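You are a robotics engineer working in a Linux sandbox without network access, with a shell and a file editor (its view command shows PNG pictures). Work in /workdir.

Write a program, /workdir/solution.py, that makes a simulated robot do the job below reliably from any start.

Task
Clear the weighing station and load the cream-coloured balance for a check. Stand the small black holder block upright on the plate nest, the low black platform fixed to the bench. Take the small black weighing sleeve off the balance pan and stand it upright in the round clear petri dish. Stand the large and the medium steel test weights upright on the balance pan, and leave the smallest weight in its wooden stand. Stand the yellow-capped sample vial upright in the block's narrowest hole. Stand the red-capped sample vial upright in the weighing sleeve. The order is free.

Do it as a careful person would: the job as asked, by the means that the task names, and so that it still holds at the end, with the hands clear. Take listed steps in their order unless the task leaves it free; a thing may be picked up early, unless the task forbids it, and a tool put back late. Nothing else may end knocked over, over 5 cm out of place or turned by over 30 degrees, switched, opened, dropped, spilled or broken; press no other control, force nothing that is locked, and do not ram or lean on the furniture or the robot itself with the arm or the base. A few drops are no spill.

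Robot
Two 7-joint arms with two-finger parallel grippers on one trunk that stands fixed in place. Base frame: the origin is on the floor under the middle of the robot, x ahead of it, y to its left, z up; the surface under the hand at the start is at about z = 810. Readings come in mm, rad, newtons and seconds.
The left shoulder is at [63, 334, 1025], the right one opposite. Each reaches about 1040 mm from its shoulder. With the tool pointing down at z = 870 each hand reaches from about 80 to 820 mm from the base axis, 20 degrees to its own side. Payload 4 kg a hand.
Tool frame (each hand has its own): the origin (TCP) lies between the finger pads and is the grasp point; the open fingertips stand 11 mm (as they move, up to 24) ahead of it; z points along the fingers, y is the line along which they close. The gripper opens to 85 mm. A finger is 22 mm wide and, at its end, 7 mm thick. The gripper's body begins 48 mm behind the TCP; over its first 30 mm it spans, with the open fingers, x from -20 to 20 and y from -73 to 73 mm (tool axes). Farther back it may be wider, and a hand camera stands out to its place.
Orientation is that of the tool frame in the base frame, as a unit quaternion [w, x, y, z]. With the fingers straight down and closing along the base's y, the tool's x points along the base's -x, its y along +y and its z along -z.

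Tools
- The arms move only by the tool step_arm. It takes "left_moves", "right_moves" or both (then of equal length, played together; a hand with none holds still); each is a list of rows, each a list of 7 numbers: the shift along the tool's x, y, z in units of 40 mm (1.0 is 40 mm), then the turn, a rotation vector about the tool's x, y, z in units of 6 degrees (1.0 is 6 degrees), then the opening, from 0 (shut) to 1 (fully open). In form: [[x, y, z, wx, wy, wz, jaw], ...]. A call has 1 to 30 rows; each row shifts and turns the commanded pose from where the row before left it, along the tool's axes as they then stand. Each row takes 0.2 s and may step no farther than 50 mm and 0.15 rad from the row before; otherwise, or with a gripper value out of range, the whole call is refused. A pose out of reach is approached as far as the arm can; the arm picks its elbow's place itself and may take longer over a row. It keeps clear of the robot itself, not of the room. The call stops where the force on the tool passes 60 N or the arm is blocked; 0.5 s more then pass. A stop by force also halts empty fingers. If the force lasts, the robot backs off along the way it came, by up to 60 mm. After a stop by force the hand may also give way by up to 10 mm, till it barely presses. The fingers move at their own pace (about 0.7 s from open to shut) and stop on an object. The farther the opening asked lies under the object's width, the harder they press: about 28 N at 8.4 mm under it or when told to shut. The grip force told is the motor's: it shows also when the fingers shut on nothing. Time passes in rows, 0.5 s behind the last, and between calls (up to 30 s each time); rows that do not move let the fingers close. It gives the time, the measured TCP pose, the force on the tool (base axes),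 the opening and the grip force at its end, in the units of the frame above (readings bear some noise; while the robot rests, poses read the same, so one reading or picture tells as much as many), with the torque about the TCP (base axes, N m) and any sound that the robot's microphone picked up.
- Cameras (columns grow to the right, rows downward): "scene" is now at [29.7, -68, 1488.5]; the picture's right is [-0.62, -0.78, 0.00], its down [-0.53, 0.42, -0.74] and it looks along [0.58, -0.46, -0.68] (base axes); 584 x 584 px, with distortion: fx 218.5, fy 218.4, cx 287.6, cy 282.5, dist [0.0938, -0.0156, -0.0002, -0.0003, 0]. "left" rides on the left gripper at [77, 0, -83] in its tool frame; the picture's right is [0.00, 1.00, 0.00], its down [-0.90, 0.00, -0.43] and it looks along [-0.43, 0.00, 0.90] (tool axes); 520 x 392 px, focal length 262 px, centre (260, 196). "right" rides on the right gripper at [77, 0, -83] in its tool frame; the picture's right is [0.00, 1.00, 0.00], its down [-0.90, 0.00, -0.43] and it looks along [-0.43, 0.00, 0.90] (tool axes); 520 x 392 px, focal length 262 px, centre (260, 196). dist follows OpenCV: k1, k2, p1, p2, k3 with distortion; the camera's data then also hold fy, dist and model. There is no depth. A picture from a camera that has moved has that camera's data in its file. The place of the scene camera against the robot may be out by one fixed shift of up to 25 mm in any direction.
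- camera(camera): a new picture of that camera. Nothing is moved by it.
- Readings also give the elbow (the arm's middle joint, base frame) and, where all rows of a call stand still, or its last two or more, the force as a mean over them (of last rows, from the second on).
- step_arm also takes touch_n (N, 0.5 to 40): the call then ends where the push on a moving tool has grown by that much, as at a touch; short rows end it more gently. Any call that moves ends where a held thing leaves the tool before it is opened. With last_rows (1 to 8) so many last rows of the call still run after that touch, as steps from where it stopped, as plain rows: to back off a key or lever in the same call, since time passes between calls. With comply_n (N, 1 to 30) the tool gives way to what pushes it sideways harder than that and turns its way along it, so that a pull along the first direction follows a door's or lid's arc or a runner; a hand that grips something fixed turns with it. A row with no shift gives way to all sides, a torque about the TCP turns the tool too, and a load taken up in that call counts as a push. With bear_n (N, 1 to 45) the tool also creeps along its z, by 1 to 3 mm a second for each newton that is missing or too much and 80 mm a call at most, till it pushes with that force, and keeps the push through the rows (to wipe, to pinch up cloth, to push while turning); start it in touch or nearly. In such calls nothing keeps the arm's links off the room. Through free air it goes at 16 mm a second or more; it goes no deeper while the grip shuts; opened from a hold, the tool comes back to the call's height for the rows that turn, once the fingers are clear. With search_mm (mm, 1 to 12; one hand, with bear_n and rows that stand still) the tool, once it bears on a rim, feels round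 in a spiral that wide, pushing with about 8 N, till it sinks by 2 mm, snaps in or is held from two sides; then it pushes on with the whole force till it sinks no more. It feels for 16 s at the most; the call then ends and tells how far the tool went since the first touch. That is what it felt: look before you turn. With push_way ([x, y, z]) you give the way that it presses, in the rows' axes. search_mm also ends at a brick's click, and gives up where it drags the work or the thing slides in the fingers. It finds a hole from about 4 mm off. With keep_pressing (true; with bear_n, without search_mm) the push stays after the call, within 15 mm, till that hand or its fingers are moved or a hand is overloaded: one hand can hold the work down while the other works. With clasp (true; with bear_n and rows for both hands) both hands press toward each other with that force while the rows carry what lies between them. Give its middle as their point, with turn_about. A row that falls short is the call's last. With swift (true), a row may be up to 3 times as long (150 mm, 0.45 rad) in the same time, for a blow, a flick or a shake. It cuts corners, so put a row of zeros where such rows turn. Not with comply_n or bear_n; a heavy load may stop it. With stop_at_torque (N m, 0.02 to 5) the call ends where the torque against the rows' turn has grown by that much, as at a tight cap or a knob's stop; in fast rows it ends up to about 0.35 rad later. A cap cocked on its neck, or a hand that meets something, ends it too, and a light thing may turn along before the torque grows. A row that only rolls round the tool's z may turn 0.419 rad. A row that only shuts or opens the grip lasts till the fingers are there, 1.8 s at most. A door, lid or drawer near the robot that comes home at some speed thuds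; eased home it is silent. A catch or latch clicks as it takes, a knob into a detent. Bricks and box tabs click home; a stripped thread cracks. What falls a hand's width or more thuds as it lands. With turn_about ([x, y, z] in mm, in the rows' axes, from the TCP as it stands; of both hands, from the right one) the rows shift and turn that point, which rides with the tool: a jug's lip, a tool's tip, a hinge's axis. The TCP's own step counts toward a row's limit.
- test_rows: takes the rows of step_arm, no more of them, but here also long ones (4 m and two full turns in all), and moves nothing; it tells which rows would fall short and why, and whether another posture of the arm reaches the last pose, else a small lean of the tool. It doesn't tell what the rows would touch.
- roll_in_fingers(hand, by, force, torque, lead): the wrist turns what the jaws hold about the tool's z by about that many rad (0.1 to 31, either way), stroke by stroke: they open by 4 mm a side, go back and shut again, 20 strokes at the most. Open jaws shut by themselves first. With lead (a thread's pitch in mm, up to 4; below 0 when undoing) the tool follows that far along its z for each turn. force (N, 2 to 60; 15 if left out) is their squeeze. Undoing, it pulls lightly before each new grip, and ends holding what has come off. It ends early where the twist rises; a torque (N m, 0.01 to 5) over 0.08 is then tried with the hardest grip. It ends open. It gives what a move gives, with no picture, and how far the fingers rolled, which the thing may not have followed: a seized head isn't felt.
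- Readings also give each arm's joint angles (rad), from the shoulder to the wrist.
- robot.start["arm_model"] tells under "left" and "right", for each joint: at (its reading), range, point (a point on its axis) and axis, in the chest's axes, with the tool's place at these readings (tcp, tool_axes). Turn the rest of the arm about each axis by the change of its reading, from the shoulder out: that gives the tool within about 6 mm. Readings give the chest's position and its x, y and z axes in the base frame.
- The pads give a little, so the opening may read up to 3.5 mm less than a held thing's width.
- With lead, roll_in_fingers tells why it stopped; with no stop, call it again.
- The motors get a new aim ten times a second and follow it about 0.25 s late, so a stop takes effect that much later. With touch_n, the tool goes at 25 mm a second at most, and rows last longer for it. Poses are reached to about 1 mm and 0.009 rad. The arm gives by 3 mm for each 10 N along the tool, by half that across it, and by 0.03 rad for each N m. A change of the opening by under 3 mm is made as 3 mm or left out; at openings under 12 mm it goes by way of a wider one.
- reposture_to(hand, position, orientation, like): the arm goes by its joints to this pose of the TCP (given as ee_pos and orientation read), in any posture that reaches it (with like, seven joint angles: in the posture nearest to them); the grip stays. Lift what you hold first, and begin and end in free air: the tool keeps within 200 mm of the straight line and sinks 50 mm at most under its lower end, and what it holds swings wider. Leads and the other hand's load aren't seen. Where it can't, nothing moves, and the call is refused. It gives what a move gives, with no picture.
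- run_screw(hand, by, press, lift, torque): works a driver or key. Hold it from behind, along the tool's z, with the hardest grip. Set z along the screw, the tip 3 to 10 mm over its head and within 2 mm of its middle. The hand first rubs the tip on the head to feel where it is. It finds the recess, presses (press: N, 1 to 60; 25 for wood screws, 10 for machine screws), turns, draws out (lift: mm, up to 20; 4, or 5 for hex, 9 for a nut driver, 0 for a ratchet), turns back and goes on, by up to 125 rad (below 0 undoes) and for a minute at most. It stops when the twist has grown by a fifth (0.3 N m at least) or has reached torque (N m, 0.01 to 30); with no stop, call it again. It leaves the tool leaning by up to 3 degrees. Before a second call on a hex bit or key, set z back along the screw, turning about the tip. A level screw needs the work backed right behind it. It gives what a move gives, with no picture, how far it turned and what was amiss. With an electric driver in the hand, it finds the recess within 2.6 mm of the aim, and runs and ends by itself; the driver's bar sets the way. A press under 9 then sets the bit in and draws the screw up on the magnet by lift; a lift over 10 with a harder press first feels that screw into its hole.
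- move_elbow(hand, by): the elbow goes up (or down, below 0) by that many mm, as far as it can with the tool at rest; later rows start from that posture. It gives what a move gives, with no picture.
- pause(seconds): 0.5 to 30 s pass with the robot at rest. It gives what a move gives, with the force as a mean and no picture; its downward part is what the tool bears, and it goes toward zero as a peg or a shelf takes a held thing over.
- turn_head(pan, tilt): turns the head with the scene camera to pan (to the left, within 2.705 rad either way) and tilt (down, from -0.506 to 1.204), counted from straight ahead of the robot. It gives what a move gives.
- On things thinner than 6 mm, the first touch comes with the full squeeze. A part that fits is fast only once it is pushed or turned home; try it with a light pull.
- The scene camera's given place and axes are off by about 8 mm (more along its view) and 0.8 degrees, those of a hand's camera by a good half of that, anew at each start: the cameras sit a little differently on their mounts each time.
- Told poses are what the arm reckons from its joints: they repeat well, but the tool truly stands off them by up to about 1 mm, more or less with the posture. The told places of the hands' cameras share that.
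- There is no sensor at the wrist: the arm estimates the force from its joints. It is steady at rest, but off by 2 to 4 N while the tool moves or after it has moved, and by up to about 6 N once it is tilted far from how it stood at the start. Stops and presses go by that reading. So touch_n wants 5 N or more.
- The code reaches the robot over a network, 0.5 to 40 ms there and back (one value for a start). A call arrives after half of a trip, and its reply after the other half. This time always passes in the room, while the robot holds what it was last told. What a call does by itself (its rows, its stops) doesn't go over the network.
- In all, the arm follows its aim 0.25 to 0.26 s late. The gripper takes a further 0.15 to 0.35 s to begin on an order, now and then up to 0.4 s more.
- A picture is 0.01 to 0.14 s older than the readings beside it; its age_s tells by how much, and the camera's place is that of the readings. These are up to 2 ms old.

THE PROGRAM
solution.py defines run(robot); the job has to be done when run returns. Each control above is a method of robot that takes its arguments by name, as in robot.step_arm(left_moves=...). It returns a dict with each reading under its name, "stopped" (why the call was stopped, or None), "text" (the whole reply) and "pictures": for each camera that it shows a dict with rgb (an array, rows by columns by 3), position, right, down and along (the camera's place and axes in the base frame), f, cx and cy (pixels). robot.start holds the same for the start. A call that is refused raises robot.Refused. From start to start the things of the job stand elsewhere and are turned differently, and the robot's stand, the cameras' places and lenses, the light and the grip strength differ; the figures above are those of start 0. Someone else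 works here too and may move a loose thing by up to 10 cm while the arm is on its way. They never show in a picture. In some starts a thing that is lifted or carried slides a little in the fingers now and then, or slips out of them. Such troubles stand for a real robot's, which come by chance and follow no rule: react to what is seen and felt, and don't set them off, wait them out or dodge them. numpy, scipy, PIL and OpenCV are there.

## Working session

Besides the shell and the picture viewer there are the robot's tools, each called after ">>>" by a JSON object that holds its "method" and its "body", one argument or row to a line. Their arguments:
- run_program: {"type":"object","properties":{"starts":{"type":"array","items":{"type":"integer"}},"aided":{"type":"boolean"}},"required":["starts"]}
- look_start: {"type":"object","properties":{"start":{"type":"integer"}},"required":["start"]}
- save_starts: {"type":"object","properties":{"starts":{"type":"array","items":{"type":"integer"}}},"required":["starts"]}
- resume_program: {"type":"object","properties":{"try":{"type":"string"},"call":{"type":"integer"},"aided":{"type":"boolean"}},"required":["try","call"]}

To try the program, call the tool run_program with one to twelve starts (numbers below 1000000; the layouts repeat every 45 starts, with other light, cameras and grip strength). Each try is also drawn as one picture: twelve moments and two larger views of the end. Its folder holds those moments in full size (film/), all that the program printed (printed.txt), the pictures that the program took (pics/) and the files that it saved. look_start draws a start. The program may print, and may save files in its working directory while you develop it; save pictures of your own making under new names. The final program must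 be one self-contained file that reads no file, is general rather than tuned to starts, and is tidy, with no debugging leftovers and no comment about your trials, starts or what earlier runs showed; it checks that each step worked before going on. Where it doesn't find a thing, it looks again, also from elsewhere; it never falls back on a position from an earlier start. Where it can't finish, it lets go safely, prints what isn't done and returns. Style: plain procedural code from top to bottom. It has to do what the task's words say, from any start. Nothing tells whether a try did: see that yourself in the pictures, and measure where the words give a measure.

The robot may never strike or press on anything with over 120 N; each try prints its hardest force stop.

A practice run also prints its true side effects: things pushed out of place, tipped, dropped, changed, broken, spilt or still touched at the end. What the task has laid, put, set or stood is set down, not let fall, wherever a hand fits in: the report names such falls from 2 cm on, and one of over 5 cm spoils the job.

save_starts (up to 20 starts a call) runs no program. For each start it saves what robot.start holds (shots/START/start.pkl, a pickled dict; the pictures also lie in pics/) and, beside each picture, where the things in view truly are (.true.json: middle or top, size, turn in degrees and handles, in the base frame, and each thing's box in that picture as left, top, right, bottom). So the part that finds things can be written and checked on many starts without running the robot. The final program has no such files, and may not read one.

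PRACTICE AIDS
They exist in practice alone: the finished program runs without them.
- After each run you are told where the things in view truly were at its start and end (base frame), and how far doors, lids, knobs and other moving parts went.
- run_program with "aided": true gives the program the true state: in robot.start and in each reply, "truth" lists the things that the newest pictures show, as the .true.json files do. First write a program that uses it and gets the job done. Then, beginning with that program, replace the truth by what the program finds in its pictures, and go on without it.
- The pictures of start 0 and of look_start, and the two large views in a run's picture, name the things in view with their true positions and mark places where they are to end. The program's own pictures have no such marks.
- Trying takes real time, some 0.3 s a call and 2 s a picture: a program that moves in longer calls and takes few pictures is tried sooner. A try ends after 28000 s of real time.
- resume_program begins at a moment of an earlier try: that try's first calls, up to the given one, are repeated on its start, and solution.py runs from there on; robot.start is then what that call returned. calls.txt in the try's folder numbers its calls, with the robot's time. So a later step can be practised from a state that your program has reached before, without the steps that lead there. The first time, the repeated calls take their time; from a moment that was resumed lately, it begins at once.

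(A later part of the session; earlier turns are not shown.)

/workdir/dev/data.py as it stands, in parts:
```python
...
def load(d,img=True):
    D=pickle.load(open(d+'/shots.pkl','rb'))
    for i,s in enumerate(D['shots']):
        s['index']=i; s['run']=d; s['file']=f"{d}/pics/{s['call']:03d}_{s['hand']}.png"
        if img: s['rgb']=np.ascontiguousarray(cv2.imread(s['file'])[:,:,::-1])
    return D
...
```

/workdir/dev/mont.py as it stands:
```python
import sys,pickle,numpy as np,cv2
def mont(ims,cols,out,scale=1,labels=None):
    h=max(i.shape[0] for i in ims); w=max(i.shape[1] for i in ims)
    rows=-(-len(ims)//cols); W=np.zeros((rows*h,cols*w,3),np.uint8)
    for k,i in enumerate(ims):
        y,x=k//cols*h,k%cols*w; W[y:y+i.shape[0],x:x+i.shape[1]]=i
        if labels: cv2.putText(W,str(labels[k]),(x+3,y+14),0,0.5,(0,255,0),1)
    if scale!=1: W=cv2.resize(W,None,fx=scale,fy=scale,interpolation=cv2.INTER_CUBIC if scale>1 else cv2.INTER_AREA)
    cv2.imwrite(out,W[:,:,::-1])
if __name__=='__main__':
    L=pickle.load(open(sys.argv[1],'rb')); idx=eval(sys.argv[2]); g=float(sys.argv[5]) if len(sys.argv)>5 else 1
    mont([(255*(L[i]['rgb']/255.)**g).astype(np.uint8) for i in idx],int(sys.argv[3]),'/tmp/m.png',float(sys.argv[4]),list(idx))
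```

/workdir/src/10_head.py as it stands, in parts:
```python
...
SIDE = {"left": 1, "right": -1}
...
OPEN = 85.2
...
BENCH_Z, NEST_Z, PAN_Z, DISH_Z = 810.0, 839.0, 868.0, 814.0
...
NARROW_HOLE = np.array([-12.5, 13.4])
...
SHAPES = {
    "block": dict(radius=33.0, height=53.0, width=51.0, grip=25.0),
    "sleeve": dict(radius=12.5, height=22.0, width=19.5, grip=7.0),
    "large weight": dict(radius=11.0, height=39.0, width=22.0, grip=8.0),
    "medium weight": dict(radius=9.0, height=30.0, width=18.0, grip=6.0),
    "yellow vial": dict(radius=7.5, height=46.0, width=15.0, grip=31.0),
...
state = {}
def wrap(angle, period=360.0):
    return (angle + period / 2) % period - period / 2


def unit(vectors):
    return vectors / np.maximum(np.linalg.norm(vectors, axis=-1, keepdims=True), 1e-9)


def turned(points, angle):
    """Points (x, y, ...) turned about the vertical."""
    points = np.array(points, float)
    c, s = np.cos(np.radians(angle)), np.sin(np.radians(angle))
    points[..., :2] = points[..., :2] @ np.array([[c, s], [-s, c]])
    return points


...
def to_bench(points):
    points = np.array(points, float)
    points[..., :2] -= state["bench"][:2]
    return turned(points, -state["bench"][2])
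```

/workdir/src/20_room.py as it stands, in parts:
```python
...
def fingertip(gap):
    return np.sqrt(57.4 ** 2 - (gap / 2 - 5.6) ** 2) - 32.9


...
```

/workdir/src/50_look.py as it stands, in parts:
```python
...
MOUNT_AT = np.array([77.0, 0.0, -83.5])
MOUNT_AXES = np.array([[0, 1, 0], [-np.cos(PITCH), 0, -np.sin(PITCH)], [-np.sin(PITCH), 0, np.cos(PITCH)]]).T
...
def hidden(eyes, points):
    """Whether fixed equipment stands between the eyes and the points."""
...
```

```bash
cd /workdir; grep -vE '^(left|right)_' runs/008_start35/log.txt | grep -A11 -m1 'pick block' | sed 's/F \[[^]]*\]//' | cut -c1-200; for d in runs/008_*; do echo $d; python3 - <<E
import re
t0=0
for l in open('$d/log.txt'):
    m=re.match(r'(\d+) (\w+) (\w) (\d+) t([\d.]+) (\S+).* q (\S+)',l)
    if m:
        t=float(m[5]); n=int(m[4])
        if m[2]!='step' or t-t0>n*.2+4: print('  ',m[1],m[2],m[3],n,'dt %.1f'%(t-t0),m[6],m[7])
        t0=t
E
done | head -60
```

```text
## t55 p14 pick block right [866.8,141.3,856.0,15.0,62.0] [749.2,-271.4,885.0,80.0,62.0] 1.15 True
40 step r 12 t59.1 [822.9,129.9,940.6]  gap 73.3 0.0 q [-2.2,-1.1,-2.4,1.0,-0.8,0.1,0.1]  
41 move r 0 t64.5 [823.1,129.7,940.5]  gap 73.3 0.0 q [-2.4,-1.0,-3.0,1.1,1.4,0.2,-1.7]  
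43 step r 2 t65.8 [867.3,141.2,893.4]  gap 73.3 0.1 q [-2.5,-1.2,-3.0,0.8,1.2,0.2,-1.4]  
45 step r 1 t67.3 [865.9,141.4,893.6]  gap 73.3 0.0 q [-2.5,-1.2,-3.0,0.8,1.2,0.2,-1.4]  
47 step r 5 t68.8 [867.2,141.2,855.3]  gap 73.3 0.0 q [-2.4,-1.3,-2.8,0.8,1.1,0.2,-1.5]  
49 step r 4 t70.7 [867.3,141.3,855.9]  gap 51.1 38.5 q [-2.4,-1.3,-2.8,0.8,1.1,0.2,-1.5]  
51 step r 2 t72.4 [866.5,142.0,872.3]  gap 51.1 38.2 q [-2.4,-1.2,-2.9,0.8,1.1,0.2,-1.5]  
53 step r 3 t74.4 [866.2,142.3,961.6]  gap 51.1 38.2 q [-2.5,-1.1,-2.9,0.8,0.7,0.3,-1.0]  
55 step r 8 t82.8 [811.2,10.4,993.6]  gap 51.1 38.1 q [-2.6,-1.3,-1.7,0.9,-2.4,1.6,1.5]  
57 move r 0 t85.8 [811.5,10.6,993.6]  gap 51.1 38.7 q [-2.9,-1.0,-2.9,0.9,-1.4,1.0,1.7]  
58 step r 10 t89.1 [758.2,-238.4,956.3]  gap 51.1 38.3 q [-3.1,-1.4,-1.7,0.9,-2.3,2.1,1.8]  
runs/008_start1
   54 move r 0 dt 3.1 [872.5,-181.4,1001.5] [-0.1,1.1,-0.3,0.6,-0.4,1.0,1.1]
   114 move r 0 dt 2.6 [778.9,38.6,942.8] [0.8,0.9,0.3,1.1,0.4,0.5,-0.9]
   149 move l 0 dt 3.2 [409.3,-19.4,930.5] [0.2,0.4,-0.4,2.0,-0.5,0.5,1.2]
   228 move r 0 dt 3.4 [857.9,-154.9,918.3] [0.5,0.9,0.4,1.1,0.3,0.4,-0.8]
   248 move r 0 dt 3.2 [787.4,-318.6,935.7] [-0.4,0.9,-0.2,1.2,-0.7,0.9,1.6]
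runs/008_start11
   87 move r 0 dt 1.9 [664.1,-734.5,931.1] [-0.4,0.8,0.3,1.3,-0.5,0.7,0.4]
   151 move l 0 dt 2.6 [619.8,-231.7,957.2] [1.1,0.9,0.4,1.0,0.5,0.7,-1.1]
   183 move r 0 dt 2.7 [385.4,-684.0,970.4] [-0.1,0.3,0.7,2.0,0.3,0.5,-0.9]
runs/008_start15
   6 repo l 0 dt 6.8 [168.8,735.2,1231.1] [-0.1,-0.0,1.2,1.3,0.0,1.5,0.0]
   62 move l 0 dt 3.6 [896.0,25.2,903.7] [0.6,1.1,0.3,1.0,0.0,0.2,-0.4]
   144 move r 0 dt 4.7 [514.8,46.3,932.1] [0.0,0.7,-0.4,2.1,1.1,-0.6,-0.3]
   201 move l 0 dt 3.8 [759.9,233.7,927.1] [-0.2,0.8,-0.2,1.5,-0.9,0.5,1.5]
   220 move r 0 dt 3.2 [765.3,155.1,942.2] [0.4,1.0,-0.3,1.1,-0.6,0.3,1.0]
   249 move r 0 dt 3.3 [929.7,-36.0,949.2] [0.6,1.1,0.3,0.9,0.6,0.3,-1.0]
   265 move r 0 dt 3.3 [765.6,154.9,940.5] [0.4,1.0,-0.3,1.1,-0.6,0.3,1.0]
   333 move r 0 dt 2.1 [847.6,2.6,922.6] [0.6,1.0,0.3,0.9,0.1,0.5,-0.5]
runs/008_start23
   157 repo l 0 dt 5.0 [168.9,736.5,1230.2] [-0.9,0.0,0.5,1.3,-0.0,1.5,0.0]
runs/008_start35
   18 move r 0 dt 2.2 [542.4,-216.0,1023.7] [-2.6,-0.2,-2.7,1.8,-0.2,0.8,0.3]
   27 move r 0 dt 2.5 [792.9,35.7,989.5] [-2.5,-0.9,-2.9,1.0,0.1,0.5,-0.4]
   41 move r 0 dt 5.4 [823.1,129.7,940.5] [-2.4,-1.0,-3.0,1.1,1.4,0.2,-1.7]
   55 step r 8 dt 8.4 [811.2,10.4,993.6] [-2.6,-1.3,-1.7,0.9,-2.4,1.6,1.5]
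   57 move r 0 dt 3.0 [811.5,10.6,993.6] [-2.9,-1.0,-2.9,0.9,-1.4,1.0,1.7]
   66 move r 0 dt 2.2 [476.1,-274.2,1229.9] [-1.9,-0.1,-1.8,1.3,-0.2,1.5,0.2]
   67 repo r 0 dt 5.8 [476.5,-273.8,1229.7] [-0.0,0.0,-0.2,1.3,0.0,1.5,-0.0]
runs/008_start6
   68 move l 0 dt 2.1 [296.9,677.0,971.8] [0.1,0.2,1.0,2.1,0.4,0.5,-1.1]
   97 move l 0 dt 2.6 [503.0,452.5,932.5] [-1.0,0.4,-0.5,2.1,-0.8,0.5,1.7]
```

```bash
cd /workdir; for d in runs/008_*; do echo $d; grep -vE '^(left|right)_' $d/log.txt | grep -E 'stopped in|pick .* vial' | sed 's/q \[[^]]*\]//; s/stopped in row/STOP/; s/(.*//; s/gap.*STOP/STOP/' | cut -c1-120 | grep -A7 'pick .* vial'; done
cat > dev/crops.py <<'E'
import sys; sys.path.insert(0,'/workdir/dev')
from data import *
from mont import mont
P=np.radians(25.5); MA=np.array([[0,1,0],[-np.cos(P),0,-np.sin(P)],[-np.sin(P),0,np.cos(P)]]).T
def crop(s,p,half,size=128,g=.75):
    q=(np.array(p)-(s['at']+s['axes']@[77,0,-83.5]))@(s['axes']@MA)
    if q[2]<20: return None,0
    uv=s['centre']+s['f']*q[:2]/q[2]; h=half*s['f']/q[2]
    if not(10<uv[0]<510 and 10<uv[1]<380): return None,0
    k=size/2/h; im=cv2.warpAffine(s['rgb'],np.array([[k,0,size/2-k*uv[0]],[0,k,size/2-k*uv[1]]]),(size,size),flags=cv2.INTER_CUBIC)
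    return (255*(im/255.)**g).astype(np.uint8),q[2]
if __name__=='__main__':
    name,half,lo,hi,n=sys.argv[1],*map(float,sys.argv[2:6]); ims=[];lab=[]
    for d in sys.argv[6:]:
        D=load(d); got=[]
        for s in D['shots']:
            for t in s['truth']:
                if name in t['name']:
                    im,z=crop(s,t.get('centre',t.get('top')),half)
                    if im is not None and lo<z<hi: got.append((im,f"{d.split('start')[1]}:{s['index']}"))
        for i in np.linspace(0,len(got)-1,int(n)).astype(int): ims.append(got[i][0]); lab.append(got[i][1])
    mont(ims,12,'/tmp/m.png',1,lab)
E
python3 dev/crops.py "test weight" 36 90 420 12 runs/008*
```

```text
runs/008_start1
## t218 p84 pick red vial right [480.7,-25.5,860.6,60.0,46.0] [903.5,-162.5,867.6,-10.0,46.0] 0.59 True
## t264 p98 pick yellow vial right [816.5,-284.6,865.6,50.0,46.0] [760.5,-233.8,919.6,30.0,46.0] 2.82 True
runs/008_start11
## t171 p65 pick yellow vial right [281.8,-756.0,867.3,-30.0,30.0] [393.7,-728.3,921.3,-80.0,30.0] 0.57 True
190 step r 10 t202.5 [393.9,-728.4,949.3] F [1.8,0.6,1.0] STOP 10 
197 step r 10 t209.4 [395.0,-728.1,949.5] F [1.0,1.1,0.4] STOP 8 
205 step r 10 t217.7 [394.2,-727.1,949.6] F [0.7,0.5,0.4] STOP 9 
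213 step r 11 t225.9 [392.9,-727.9,949.5] F [1.7,0.4,1.4] STOP 9 
221 step r 10 t234.3 [392.9,-728.9,949.4] F [1.6,1.5,-0.5] STOP 10 
229 step r 10 t242.5 [393.2,-728.9,949.4] F [0.9,0.2,1.3] STOP 8 
237 step r 10 t251.0 [394.5,-729.3,949.6] F [1.4,1.6,1.2] STOP 10 
--
## t297 p99 pick red vial right [309.1,-568.4,862.3,20.0,20.0] [703.4,-756.9,869.3,-30.0,20.0] 0.90 True
runs/008_start15
## t164 p54 pick red vial right [531.4,87.0,857.0,70.0,62.0] [937.6,11.2,864.0,10.0,62.0] 1.54 True
173 step r 5 t211.8 [938.3,11.9,880.7] F [2.3,2.4,4.0] STOP 5 
174 step r 23 t214.5 [937.5,11.7,880.6] F [2.9,2.0,5.1] STOP 11 
232 step r 5 t296.1 [794.8,189.0,997.4] F [4.5,2.1,3.3] STOP 5 
288 step r 11 t350.9 [817.0,-198.3,892.6] F [3.2,4.3,4.2] STOP 11 
## t356 p114 pick yellow vial right [754.3,-251.7,866.7,50.0,38.0] [809.5,-174.1,920.7,-0.0,38.0] 0.54 True
runs/008_start23
## t164 p63 pick yellow vial right [457.9,-642.4,867.3,-70.0,30.0] [323.3,-707.6,921.3,-30.0,30.0] 0.57 True
## t209 p76 pick red vial right [403.3,-412.0,862.3,-80.0,20.0] [692.9,-762.4,869.3,-40.0,20.0] 0.78 True
runs/008_start35
## t298 p93 pick red vial right [685.3,42.6,861.7,60.0,38.0] [837.1,-15.5,868.7,20.0,38.0] 0.07 True
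## t365 p117 pick yellow vial right [977.4,-141.7,864.0,10.0,54.0] [735.4,-285.6,918.0,70.0,54.0] 1.53 True
328 step r 11 t389.1 [736.2,-286.7,948.8] F [-0.9,-1.8,1.3] STOP 8 
336 step r 7 t398.8 [736.4,-285.5,921.8] F [-0.6,-1.1,1.2] STOP 7 
runs/008_start6
## t160 p63 pick yellow vial left [757.4,651.9,867.3,20.0,30.0] [764.8,465.5,921.3,-10.0,30.0] 0.51 True
## t191 p75 pick red vial left [415.9,364.6,862.3,-60.0,20.0] [699.4,755.9,869.3,30.0,20.0] 0.70 True[ WARN:0@0.022] global loadsave.cpp:275 findDecoder imread_('runs/008_start1/pics/008_right.png'): can't open/read file: check file path/integrity
Traceback (most recent call last):
  File "/workdir/dev/crops.py", line 15, in <module>
    D=load(d); got=[]
  File "/workdir/dev/data.py", line 6, in load
    if img: s['rgb']=np.ascontiguousarray(cv2.imread(s['file'])[:,:,::-1])
                                          ~~~~~~~~~~~~~~~~~~~~~^^^^^^^^^^
TypeError: 'NoneType' object is not subscriptable
```

View /tmp/m.png

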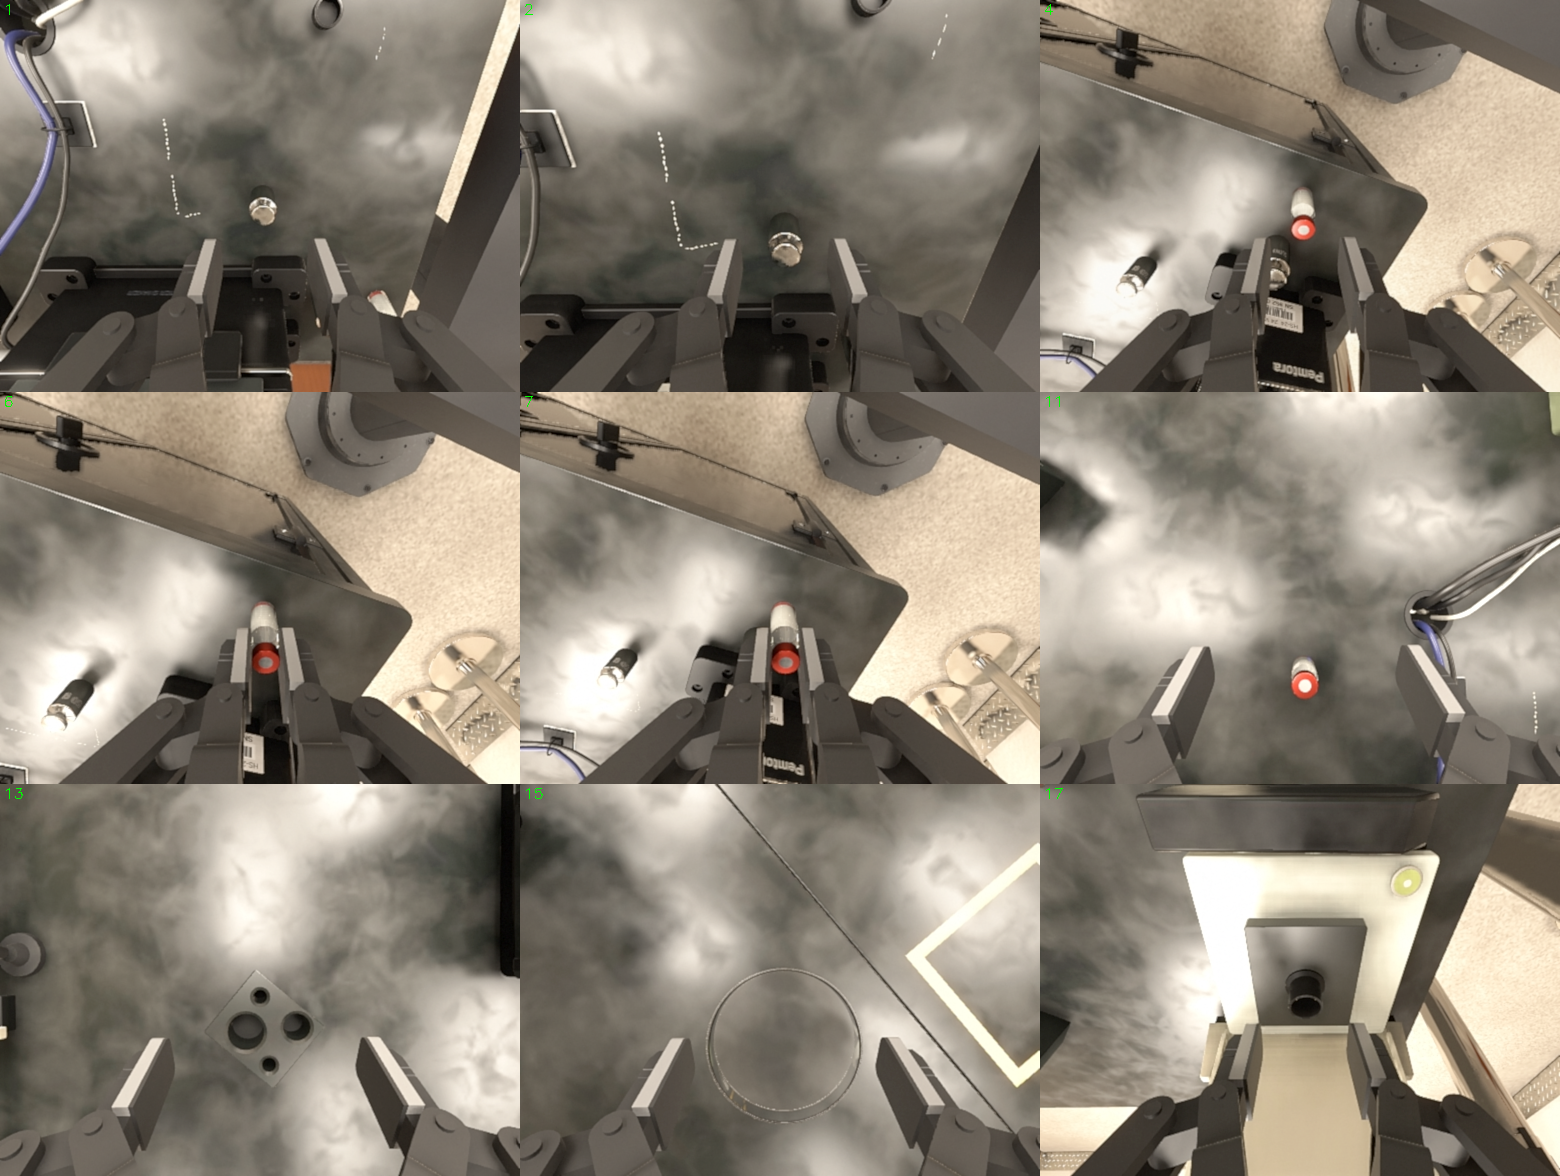

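```bash
cd /workdir; ls runs/008_start1/pics | grep png | head -12; ls runs/008_start1/pics | grep -c png; head -14 runs/008_start1/calls.txt; ls runs/008_start1
```

```text
000_left.png
000_right.png
000_scene.png
010_right.png
012_right.png
015_right.png
017_right.png
019_right.png
022_right.png
024_right.png
026_right.png
029_right.png
118
1 1.3 s step_arm
2 2.5 s step_arm
3 3.2 s step_arm
4 7.7 s step_arm
5 12.2 s step_arm
6 18.7 s step_arm
7 21.0 s step_arm
8 21.0 s camera
9 22.9 s step_arm
10 22.9 s camera
11 25.0 s step_arm
12 25.0 s camera
13 27.3 s step_arm
14 27.3 s camera
calls.txt
film
film.png
log.txt
pics
printed.txt
shots.pkl
solution.py
```

```bash
cd /workdir; python3 - <<'E'
p='dev/data.py'; s=open(p).read()
s=s.replace('''    for i,s in enumerate(D['shots']):
''','''    files=sorted((f for f in glob.glob(d+'/pics/*.png') if not os.path.basename(f).startswith('000_')),key=lambda f:int(os.path.basename(f).split('_')[0]))
    for i,s in enumerate(D['shots']):
''').replace('''f"{d}/pics/{s['call']:03d}_{s['hand']}.png"''','files[i]')
open(p,'w').write(s)
E
python3 dev/crops.py "test weight" 36 90 420 12 runs/008*
```

```text
(no output)
```

View /tmp/m.png

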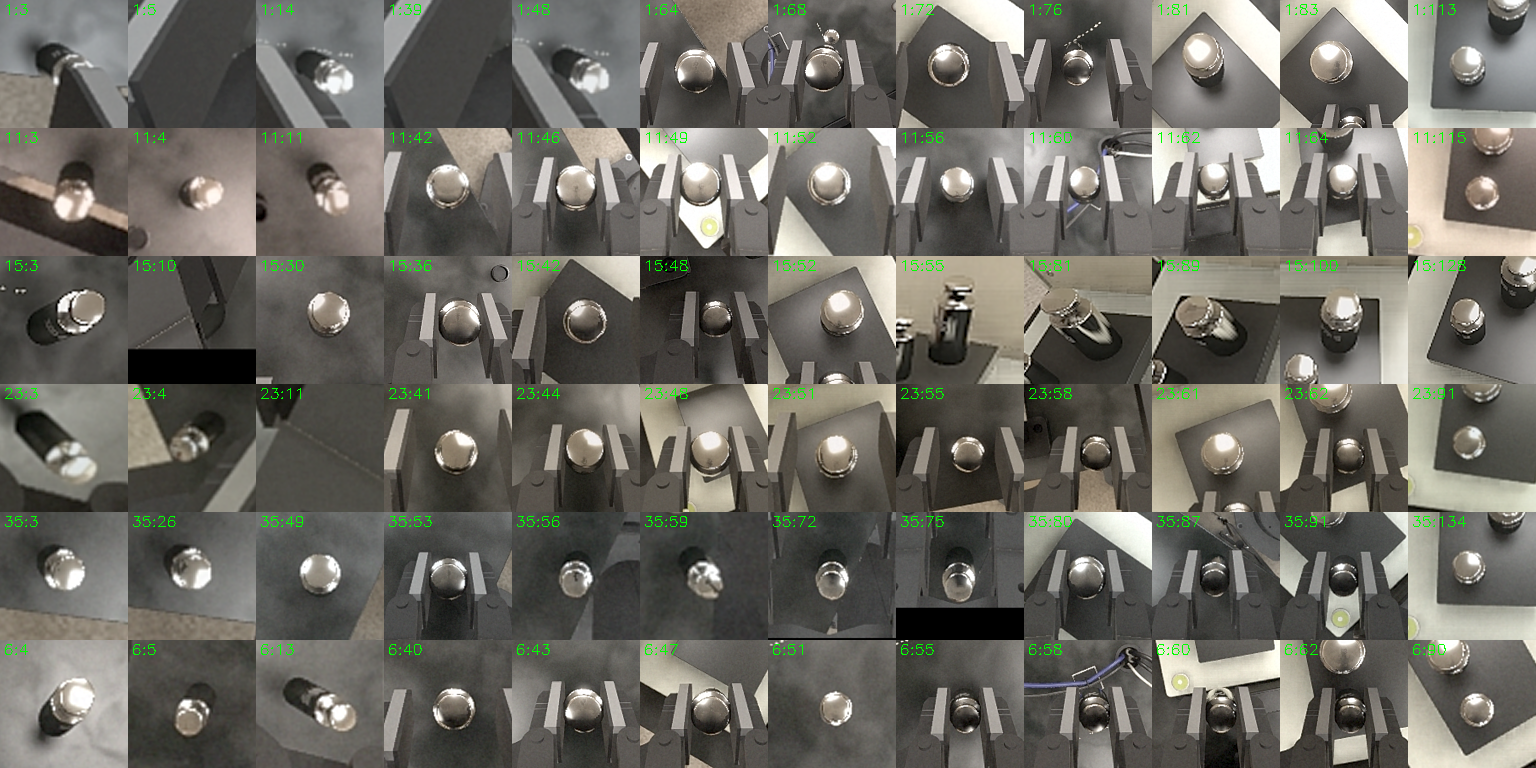

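```bash
cd /workdir; cat > /tmp/c.py <<'E'
import sys; sys.path.insert(0,'/workdir/dev')
from crops import *
Ds=[load(d) for d in sorted(glob.glob('runs/008*'))]
ims=[];lab=[]
for name,half,n in [('sample vial',34,6),('sleeve',26,4),('holder block',48,4),('dish',62,2)]:
    for D in Ds:
        got=[]
        for s in D['shots']:
            for t in s['truth']:
                if t['name'].endswith(name):
                    im,z=crop(s,t.get('centre',t.get('top')),half)
                    if im is not None and 90<z<(380 if name!='sleeve' else 330) and z>95: got.append((im,f"{s['run'].split('start')[1]}:{s['index']}"))
        for i in np.linspace(1,len(got)-3,n).astype(int): ims.append(got[i][0]); lab.append(got[i][1])
mont(ims,12,'/tmp/m.png',1,lab)
E
python3 /tmp/c.py
```

```text
(no output)
```

View /tmp/m.png

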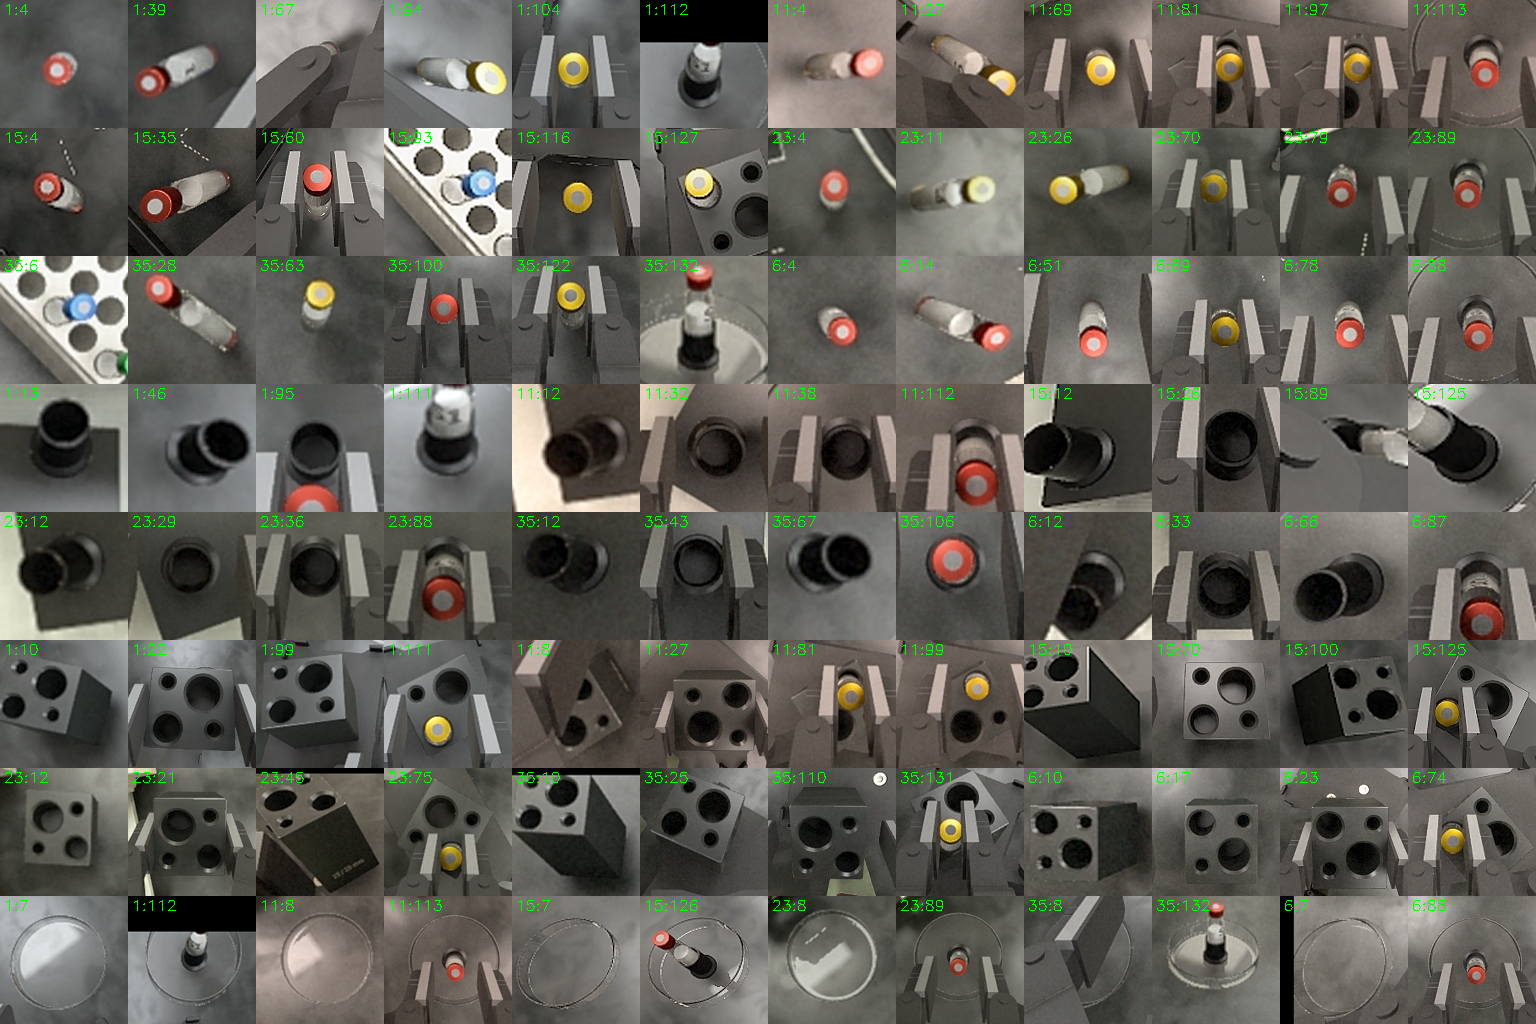

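```bash
cd /workdir; cat > src/60_see.py <<'E'
# ---------------------------------------------------------------- the cameras

def mounted(shift):
    """Place and axes of a hand camera in the tool frame, for a small error of its mount."""
    return MOUNT_AT + MOUNT_AXES @ shift[:3], MOUNT_AXES @ Rotation.from_rotvec(np.radians(shift[3:])).as_matrix()


def camera_of(view):
    at, axes = mounted(state["mount"][view["hand"]])
    return view["at"] + view["axes"] @ at, view["axes"] @ axes


def pixels(view, eye, axes, points):
    seen = (points - eye) @ axes
    return view["centre"] + view["f"] * seen[..., :2] / np.maximum(seen[..., 2:], 1)


def sample(image, uv):
    uv = np.asarray(uv, np.float32)
    return cv2.remap(image, uv[..., 0], uv[..., 1], cv2.INTER_LINEAR)


def finger_edges():
    """Points on the edges of the open fingers, the edges' directions and the sign of their contrast."""
    y, tip, rows = OPEN / 2, 9.5, []
    edges = [((11, y + 1.3, tip - 6), (11, y + 1.3, tip - 35), 16, 1),
             ((11, y + 6.46, tip - 8), (11, y + 6.46, tip - 35), 16, -1),
             ((11, y + 2.3, tip - 3), (11, y + 5.5, tip - 3), 5, 0),
             ((11, y + 2.3, tip - 37), (11, y + 5.5, tip - 37), 5, 1),
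             ((-11, y, tip - 6), (-11, y, tip - 33), 12, -1),
             ((6, y, tip), (-6, y, tip), 6, -1)]
    for side in (-1, 1):
        for start, end, count, sign in edges:
            points = np.linspace(start, end, count) * [1, side, 1]
            rows += [[*point, *unit(points[-1] - points[0]), sign * side] for point in points]
    rows = np.array(rows)
    return rows[:, :3], rows[:, 3:6], rows[:, 6]


def calibrate(hand):
    """Find how the camera sits on its mount from the open fingers in its pictures."""
    views = [view for view in state["views"] if view["hand"] == hand and view["gap"] > OPEN - 0.6]
    grey = cv2.GaussianBlur(np.mean([view["rgb"].mean(2) for view in views], 0).astype(np.float32), (0, 0), 0.7)
    points, tangents, signs = finger_edges()

    def seen(shift, offset=0.0):
        return pixels(views[0], *mounted(shift), points + offset)

    def normals(shift):
        return unit(seen(shift, tangents) - seen(shift))[:, ::-1] * [1, -1]

    shift = np.zeros(6)
    grid = np.mgrid[-11:12, -11:12, -16:17:1.5].reshape(3, -1).T
    uv, soft = seen(shift, -(grid @ MOUNT_AXES.T)[:, None]), cv2.GaussianBlur(np.log(grey + 10), (0, 0), 1.2)
    slope = sample(soft, uv + normals(shift)) - sample(soft, uv - normals(shift))
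    shift[:3] = grid[np.tanh(slope * signs / 0.08).sum(1).argmax()]
    for reach in (3, 2, 1.5):
        offsets, normal = np.arange(-reach, reach + 0.01, 0.1), normals(shift)
        uv = seen(shift)[:, None] + normal[:, None] * offsets[:, None]
        rise = sample(grey, uv + 0.7 * normal[:, None]) - sample(grey, uv - 0.7 * normal[:, None])
        rise = cv2.GaussianBlur(np.where(signs[:, None] == 0, abs(rise), rise * signs[:, None]), (0, 0), 3, sigmaY=0.01)
        peak = rise.argmax(1)
        found = uv[np.arange(len(uv)), peak]
        weight = np.clip(rise.max(1) / 20, 0, 1) * (peak > 0) * (peak < len(offsets) - 1)
        shift = least_squares(lambda s: np.r_[weight * ((seen(s) - found) * normal).sum(1), 0.3 * s[3:]],
                              shift, loss="cauchy", f_scale=0.3).x
    state["mount"][hand] = shift


def open_area(view):
    """1 where the picture shows the room, 0 where it shows the fingers or what they hold."""
    if "open" not in view:
        eye, axes = mounted(state["mount"][view["hand"]])
        y, tip = view["gap"] / 2, fingertip(view["gap"])
        parts = [((-11.5, 11.5), (y - 0.5, y + 7.5), (tip - 0.5, tip - 40)),
                 ((-12, 12), (y + 5, y + 13), (tip - 20, tip - 40)),
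                 ((-15, 15), (y - 2, y + 20), (tip - 38, tip - 60)),
                 ((-15, 15), (y + 10, y + 33), (tip - 46, tip - 70)),
                 ((-20, 20), (0, 40), (-42, -75))]
        if view["held"]:
            parts.append(((-1, 1), (0, y), (tip, tip - 30)))
        area = np.ones(view["rgb"].shape[:2], np.float32)
        for part in parts:
            corners = np.array(np.meshgrid(*part)).reshape(3, -1).T
            for side in (-1, 1):
                uv = pixels(view, eye, axes, corners * [1, side, 1])
                cv2.fillConvexPoly(area, cv2.convexHull(np.round(uv).astype(np.int32)), 0)
        area[:2], area[-2:], area[:, :2], area[:, -2:] = 0, 0, 0, 0
        view["open"] = area
    return view["open"]


def layers_of(view):
    """Brightness, redness and yellowness, all as logarithms, so that light and colour cast matter little."""
    red, green, blue = np.moveaxis(np.log(view["rgb"].astype(np.float32) + 25), 2, 0)
    return np.dstack([np.log(view["rgb"].mean(2, dtype=np.float32) + 10), red - green, green - blue])


E
cat > src/70_find.py <<'E'
# ---------------------------------------------------------------- outlines and matching them to pictures

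GREY, RED, YELLOW = 0, 1, 2
DARKER, EITHER, LIGHTER, THIN = -1, 0, 1, 2


def ring(radius, z, count, layer, inside, centre=(0, 0), arc=180, facing=0, weight=1.0, flank=False):
    """Outline rows (x, y, z, normal x, normal y, layer, look of the inner side, weight, on the flank)."""
    angles = np.radians(facing + arc * ((np.arange(count) + 0.5) * 2 / count - 1))
    return [[centre[0] + radius * c, centre[1] + radius * s, z, c, s, layer, inside, weight, flank]
            for c, s in zip(np.cos(angles), np.sin(angles))]


def edge(start, end, z, count, layer, inside, weight=1.0):
    """A straight outline with its inner side on the left."""
    dx, dy = unit(np.subtract(end, start))
    return [[*point, z, dy, -dx, layer, inside, weight, False] for point in np.linspace(start, end, 2 * count + 1)[1::2]]


def box(x0, x1, y0, y1, z, count, layer, inside, weight=1.0):
    corners = [(x0, y0), (x1, y0), (x1, y1), (x0, y1), (x0, y0)]
    return [row for start, end in zip(corners, corners[1:]) for row in edge(start, end, z, count, layer, inside, weight)]


def flanks(radius, low, high, count, layer, inside):
    """The two sides of an upright cylinder that is seen from +x."""
    return [[0, side * radius, z, 0, side, layer, inside, 1.0, True] for z in np.linspace(low, high, count) for side in (-1, 1)]


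def vial_outline(colour):
    return (ring(3.75, 46, 12, colour, DARKER) + ring(7.5, 46, 10, colour, LIGHTER, arc=100, facing=180)
            + ring(7.5, 37, 5, colour, LIGHTER, arc=75) + ring(3.75, 46, 6, GREY, LIGHTER))


def weight_outline(radius, height):
    return (ring(0.88 * radius, height - 1, 18, GREY, LIGHTER, arc=125, facing=180) + ring(0.88 * radius, height - 1, 6, GREY, EITHER, arc=55)
            + ring(radius, 0.72 * height, 6, GREY, LIGHTER, arc=70)
            + ring(radius, 0, 6, GREY, DARKER, arc=80, flank=True) + flanks(radius, 2, 0.5 * height, 4, GREY, DARKER))


OUTLINES = {name: np.array(rows, np.float32) for name, rows in {
    "block": (ring(8.4, 53, 14, GREY, DARKER, NARROW_HOLE) + ring(11.4, 53, 16, GREY, DARKER, (6.3, -7.8))
              + ring(4.5, 53, 8, GREY, DARKER, (13.5, 15.5)) + ring(4.5, 53, 8, GREY, DARKER, (-13.5, -15.5))
              + box(-23, 23, -25.5, 25.5, 53, 6, GREY, EITHER)),
    "sleeve": (ring(8.3, 22, 16, GREY, DARKER) + ring(9.75, 22, 12, GREY, DARKER, arc=100, facing=180)
               + ring(12.5, 1.5, 12, GREY, EITHER, arc=110) + flanks(9.75, 8, 20, 3, GREY, DARKER)),
    "large weight": weight_outline(11, 39),
    "medium weight": weight_outline(9, 30),
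    "yellow vial": vial_outline(YELLOW),
    "red vial": vial_outline(RED),
    "dish": ring(44, 14, 32, GREY, THIN) + ring(43, 2, 16, GREY, THIN),
    "bench": (box(109, 214, -295, -190, BENCH_Z, 5, YELLOW, LIGHTER) + box(118, 205, -286, -199, BENCH_Z, 5, YELLOW, DARKER)
              + box(255.5, 335.5, 431, 495, PAN_Z, 4, GREY, DARKER)
              + edge((226, 397), (360, 397), 856, 8, GREY, LIGHTER) + edge((360, 531), (226, 531), 856, 8, GREY, LIGHTER)
              + ring(6, NEST_Z, 6, GREY, LIGHTER, (14, 14)) + ring(6, NEST_Z, 6, GREY, LIGHTER, (-14, -14))),
}.items()}
ROUND = [name for name in SHAPES if name != "block"]


def match(views, name, places, spread=0.0, masked=True):
    """How well the outline fits the pictures at each place (x, y, z, turn): about 0 for not at all, 1 at best."""
    outline = OUTLINES[name]
    layer, inside, weight, flank = outline[:, 5:].T
    count = len(outline)
    used = np.unique(layer).astype(int)
    total, support = np.zeros(len(places)), np.zeros(len(places))
    for view in views:
        eye, axes = camera_of(view)
        tops = places[:, :3] + [0, 0, outline[:, 2].max()]
        depth = (tops - eye) @ axes[:, 2]
        rows = np.arange(len(places))
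        if name != "bench":
            uv = pixels(view, eye, axes, tops)
            rows = rows[(depth > 60) & (abs(uv - view["centre"]) < view["centre"] + 10).all(1)]
            rows = rows[~hidden(eye, tops[rows])]
        else:
            depth = np.full(len(places), 1.15 * (eye[2] - BENCH_Z))
        if not len(rows):
            continue
        blur = np.clip(0.55 * spread * view["f"] / np.median(depth[rows]), 0.5, 4)
        layers = cv2.GaussianBlur(layers_of(view), (0, 0), blur)
        for chunk in np.array_split(rows, 1 + len(rows) // 8000):
            ray = eye - places[chunk, :3]
            turn = np.arctan2(ray[:, 1], ray[:, 0]) if name in ROUND else np.radians(places[chunk, 3])
            c, s = np.cos(turn)[:, None], np.sin(turn)[:, None]
            basis = np.stack([c * axes[0] + s * axes[1], c * axes[1] - s * axes[0], 0 * c + axes[2]], -1).astype(np.float32)
            middle = basis @ outline[:, :3].T - (ray @ axes)[:, :, None].astype(np.float32)
            reach = np.maximum(spread, 1.2 * depth[chunk] / view["f"]).astype(np.float32)
            outward = basis[:, :, :2] @ outline[:, 3:5].T * reach[:, None, None]
            seen = np.concatenate([middle - outward, middle + outward, middle], 2)
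            u, v = (np.float32(view["centre"][i]) + np.float32(view["f"]) * seen[:, i] / np.maximum(seen[:, 2], 1) for i in (0, 1))
            values = cv2.remap(layers, u, v, cv2.INTER_LINEAR)[:, np.arange(3 * count), np.tile(layer, 3).astype(int)]
            inner, outer, on = values[:, :count], values[:, count:2 * count], values[:, 2 * count:]
            step = np.where(inside == THIN, 3 * abs(on - (inner + outer) / 2) - abs(inner - outer) / 2,
                            np.where(inside == EITHER, abs(inner - outer), inside * (inner - outer)))
            area = open_area(view) if masked else np.ones_like(open_area(view))
            free = cv2.remap(area, u[:, count:2 * count].copy(), v[:, count:2 * count].copy(), cv2.INTER_NEAREST)
            slant = np.clip((np.hypot(ray[:, 0], ray[:, 1]) / abs(ray[:, 2]) - 0.1) / 0.25, 0, 1)
            shown = free * weight * np.where(flank, slant[:, None], 1)
            total[chunk] += (shown * step / (abs(step) + 0.2)).sum(1) / weight.sum()
            support[chunk] += shown.sum(1) / weight.sum()
    return total / (support + 0.25)


def climb(views, name, place, steps, masked=True):
    """Improve a place by trying its neighbours at ever smaller distances; `steps` are the first ones."""
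    steps = np.array(steps, float)
    offsets = np.array(np.meshgrid(*[[-2, -1, 0, 1, 2] if step else [0] for step in steps])).reshape(4, -1).T
    while True:
        places = place + offsets * steps
        scores = match(views, name, places, 0.8 * steps[0], masked)
        place = places[scores.argmax()]
        if steps[0] < 0.15:
            return place, scores.max()
        steps /= 2


def find_tape(views):
    """The middle and the turn of the square of yellow tape, from a plan of the bench top."""
    x, y = np.meshgrid(np.arange(0, 1600, 3.0), np.arange(-1400, 1400, 3.0))
    floor = np.dstack([x, y, np.full_like(x, BENCH_Z)])
    total, support = 0, 0.3
    for view in views:
        uv = pixels(view, *camera_of(view), floor)
        yellow = cv2.morphologyEx(cv2.GaussianBlur(layers_of(view)[..., YELLOW], (0, 0), 0.8), cv2.MORPH_TOPHAT, np.ones((15, 15)))
        free = sample(open_area(view), uv)
        total, support = total + free * np.minimum(sample(yellow, uv), 0.35), support + free
    plan, best = (total / support).astype(np.float32), (-np.inf, None)
    cells = np.dstack(np.meshgrid(*[np.arange(-90, 91, 3.0)] * 2))
    for turn in np.arange(0, 90, 3.0):
        out = abs(abs(turned(cells, -turn)).max(-1) - 48)
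        kernel = (out < 4) / (out < 4).sum() - (abs(out - 12) < 4) / (abs(out - 12) < 4).sum()
        _, score, _, (column, row) = cv2.minMaxLoc(cv2.filter2D(plan, -1, kernel))
        if score > best[0]:
            best = (score, np.array([x[row, column], y[row, column], turn]))
    return best[1]


def fit_bench(views):
    """The bench frame (x, y, turn) that fits the pictures best, and its score."""
    tape = find_tape(views)
    turns = (tape[2] + np.arange(0, 360, 90)[:, None] + np.arange(-5, 5.1, 0.4)).ravel()
    places = np.array([[*(tape[:2] - turned([161.5, -242.5], turn)), 0, turn] for turn in turns])
    place, score = climb(views, "bench", places[match(views, "bench", places, 4).argmax()], [2.4, 2.4, 0, 0.3])
    return np.array([place[0], place[1], wrap(place[3])]), score


E
cat > dev/off.py <<'E'
import sys,time; sys.path.insert(0,'/workdir/dev')
from data import *
from mont import mont
exec(''.join(open(f).read() for f in sorted(glob.glob('/workdir/src/[1-7]*.py'))))
np.set_printoptions(suppress=True,precision=2,linewidth=200)
NAMES = {"vial holder block": "block", "weighing sleeve": "sleeve", "petri dish": "dish", "hundred gram test weight": "large weight", "fifty gram test weight": "medium weight"}
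def truth_of(v):
    out={}
    for t in v['truth'] or []:
        n=NAMES.get(t['name']); p=np.array(t.get('centre',t.get('top',[0,0,0])),float)
        if t['name']=='sample vial':
            b=to_bench(p)
            if b[1]<-185 and b[0]<-80: continue
            uv=pixels(v,*camera_of(v),p+[0,0,20])
            if not(8<uv[0]<512 and 8<uv[1]<384): continue
            pa=layers_of(v)[int(uv[1])-7:int(uv[1])+8,int(uv[0])-7:int(uv[0])+8]; pa=pa-np.median(layers_of(v)[::9,::9],(0,1))
            r,y=np.percentile(pa[...,1],85),np.percentile(pa[...,2],85)
            if max(r,y)<.15: continue
            n='red vial' if r>y else 'yellow vial'
        if n:
            z=t['foot_top_z'][0] if 'foot_top_z' in t else p[2]-(3 if n=='sleeve' else 4)
            out[n]=np.r_[p[:2],z,t['yaw'],t.get('tilt',0)]
    return out
def setup(d):
    D=load(d); state.clear(); V=D['shots']
    state.update(bench=D['bench'],views=list(V),mount={},things={},held=None,failures={},parked={'left':False,'right':False})
    for h in SIDE:
        rgb=np.ascontiguousarray(cv2.imread(f'{d}/pics/000_{h}.png')[:,:,::-1])
        state['views'].append(dict(hand=h,rgb=rgb,gap=85.2,f=V[0]['f'],centre=V[0]['centre'])); calibrate(h)
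    state['views']=V
    return V
def overlay(v,name,place,half=40,size=256,g=.7):
    eye,axes=camera_of(v); o=OUTLINES[name]; p=np.array(place[:3]); turn=np.degrees(np.arctan2(*(eye-p)[1::-1])) if name in ROUND else place[3]
    P=turned(o[:,:3],turn)+p; uv=pixels(v,eye,axes,P); c=uv.mean(0); k=size/2/(half*v['f']/((P.mean(0)-eye)@axes[:,2]))
    im=cv2.warpAffine(v['rgb'],np.array([[k,0,size/2-k*c[0]],[0,k,size/2-k*c[1]]]),(size,size),flags=cv2.INTER_CUBIC); im=(255*(im/255.)**g).astype(np.uint8)
    for q,r in zip((uv-c)*k+size/2,o): cv2.circle(im,tuple(int(round(a*4)) for a in q),5,{-1:(0,160,255),0:(0,255,0),1:(255,60,255),2:(255,255,0)}[int(r[6])],-1,cv2.LINE_AA,2)
    return im
E
cat > /tmp/t.py <<'E'
exec(open('/workdir/dev/off.py').read())
for d in sorted(glob.glob('runs/00[78]*')):
    t=time.time(); V=setup(d); t1=time.time(); b,s=fit_bench(V[:3]); t2=time.time()
    p,s2=climb(V[:15],'bench',np.r_[b[:2],0,b[2]],[1.2,1.2,0,.15])
    print(d[5:],state['mount']['left'],state['mount']['right'],'bench',b-state['bench'],'%.2f'%s,p[[0,1,3]]-state['bench'],'%.2f'%s2,'%.1f %.1f %.1f'%(t1-t,t2-t1,time.time()-t2))
E
python3 /tmp/t.py
```

```text
007_start0 [ 5.29  4.8   0.1  -0.2  -0.16  0.45] [-2.99 -4.61 -2.63 -0.48  0.39  0.23] bench [-5.24 -2.08 -0.13] 0.40 [-1.19 -0.36 -0.21] 0.38 1.2 1.0 0.7
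008_start1 [ 1.86  1.09  0.58 -0.15  0.41  0.01] [ 0.98 -2.3   7.11 -0.59  0.08 -0.19] bench [2.94 0.11 0.46] 0.33 [-1.56  1.53 -0.12] 0.39 1.6 1.0 0.5
008_start11 [-0.82  4.53  4.41 -0.67 -0.14 -0.25] [-5.38  0.07 -3.53 -0.61 -0.13 -0.11] bench [-5.15  1.82  0.1 ] 0.43 [-0.73  2.8  -0.06] 0.41 1.4 0.9 0.6
008_start15 [-7.35  3.07  5.64 -0.25  0.37 -0.02] [0.52 0.29 2.95 0.03 0.14 0.3 ] bench [-5.12  0.5  -0.57] 0.37 [-2.42  2.15 -0.53] 0.33 1.6 1.0 0.6
008_start23 [-3.58  1.55  2.45  0.1   0.36  0.15] [ 2.59  2.95 -6.46 -0.18 -0.19 -0.67] bench [0.6  0.66 0.11] 0.49 [0.   1.33 0.07] 0.46 1.4 1.0 0.5
008_start35 [ 1.28  1.16 -4.02  0.05 -0.01 -0.06] [ 1.81  4.53 -3.73 -0.04  0.06 -0.  ] bench [-3.01  4.13 -0.42] 0.40 [0.22 2.03 0.07] 0.41 1.7 1.0 0.7
008_start6 [-2.71 -1.    0.05 -0.08  0.67  0.33] [ 2.12  3.11 -0.53 -0.21  0.59 -0.31] bench [ 0.13 -3.56 -0.15] 0.36 [-1.22 -1.84  0.03] 0.43 1.4 1.1 0.7
```

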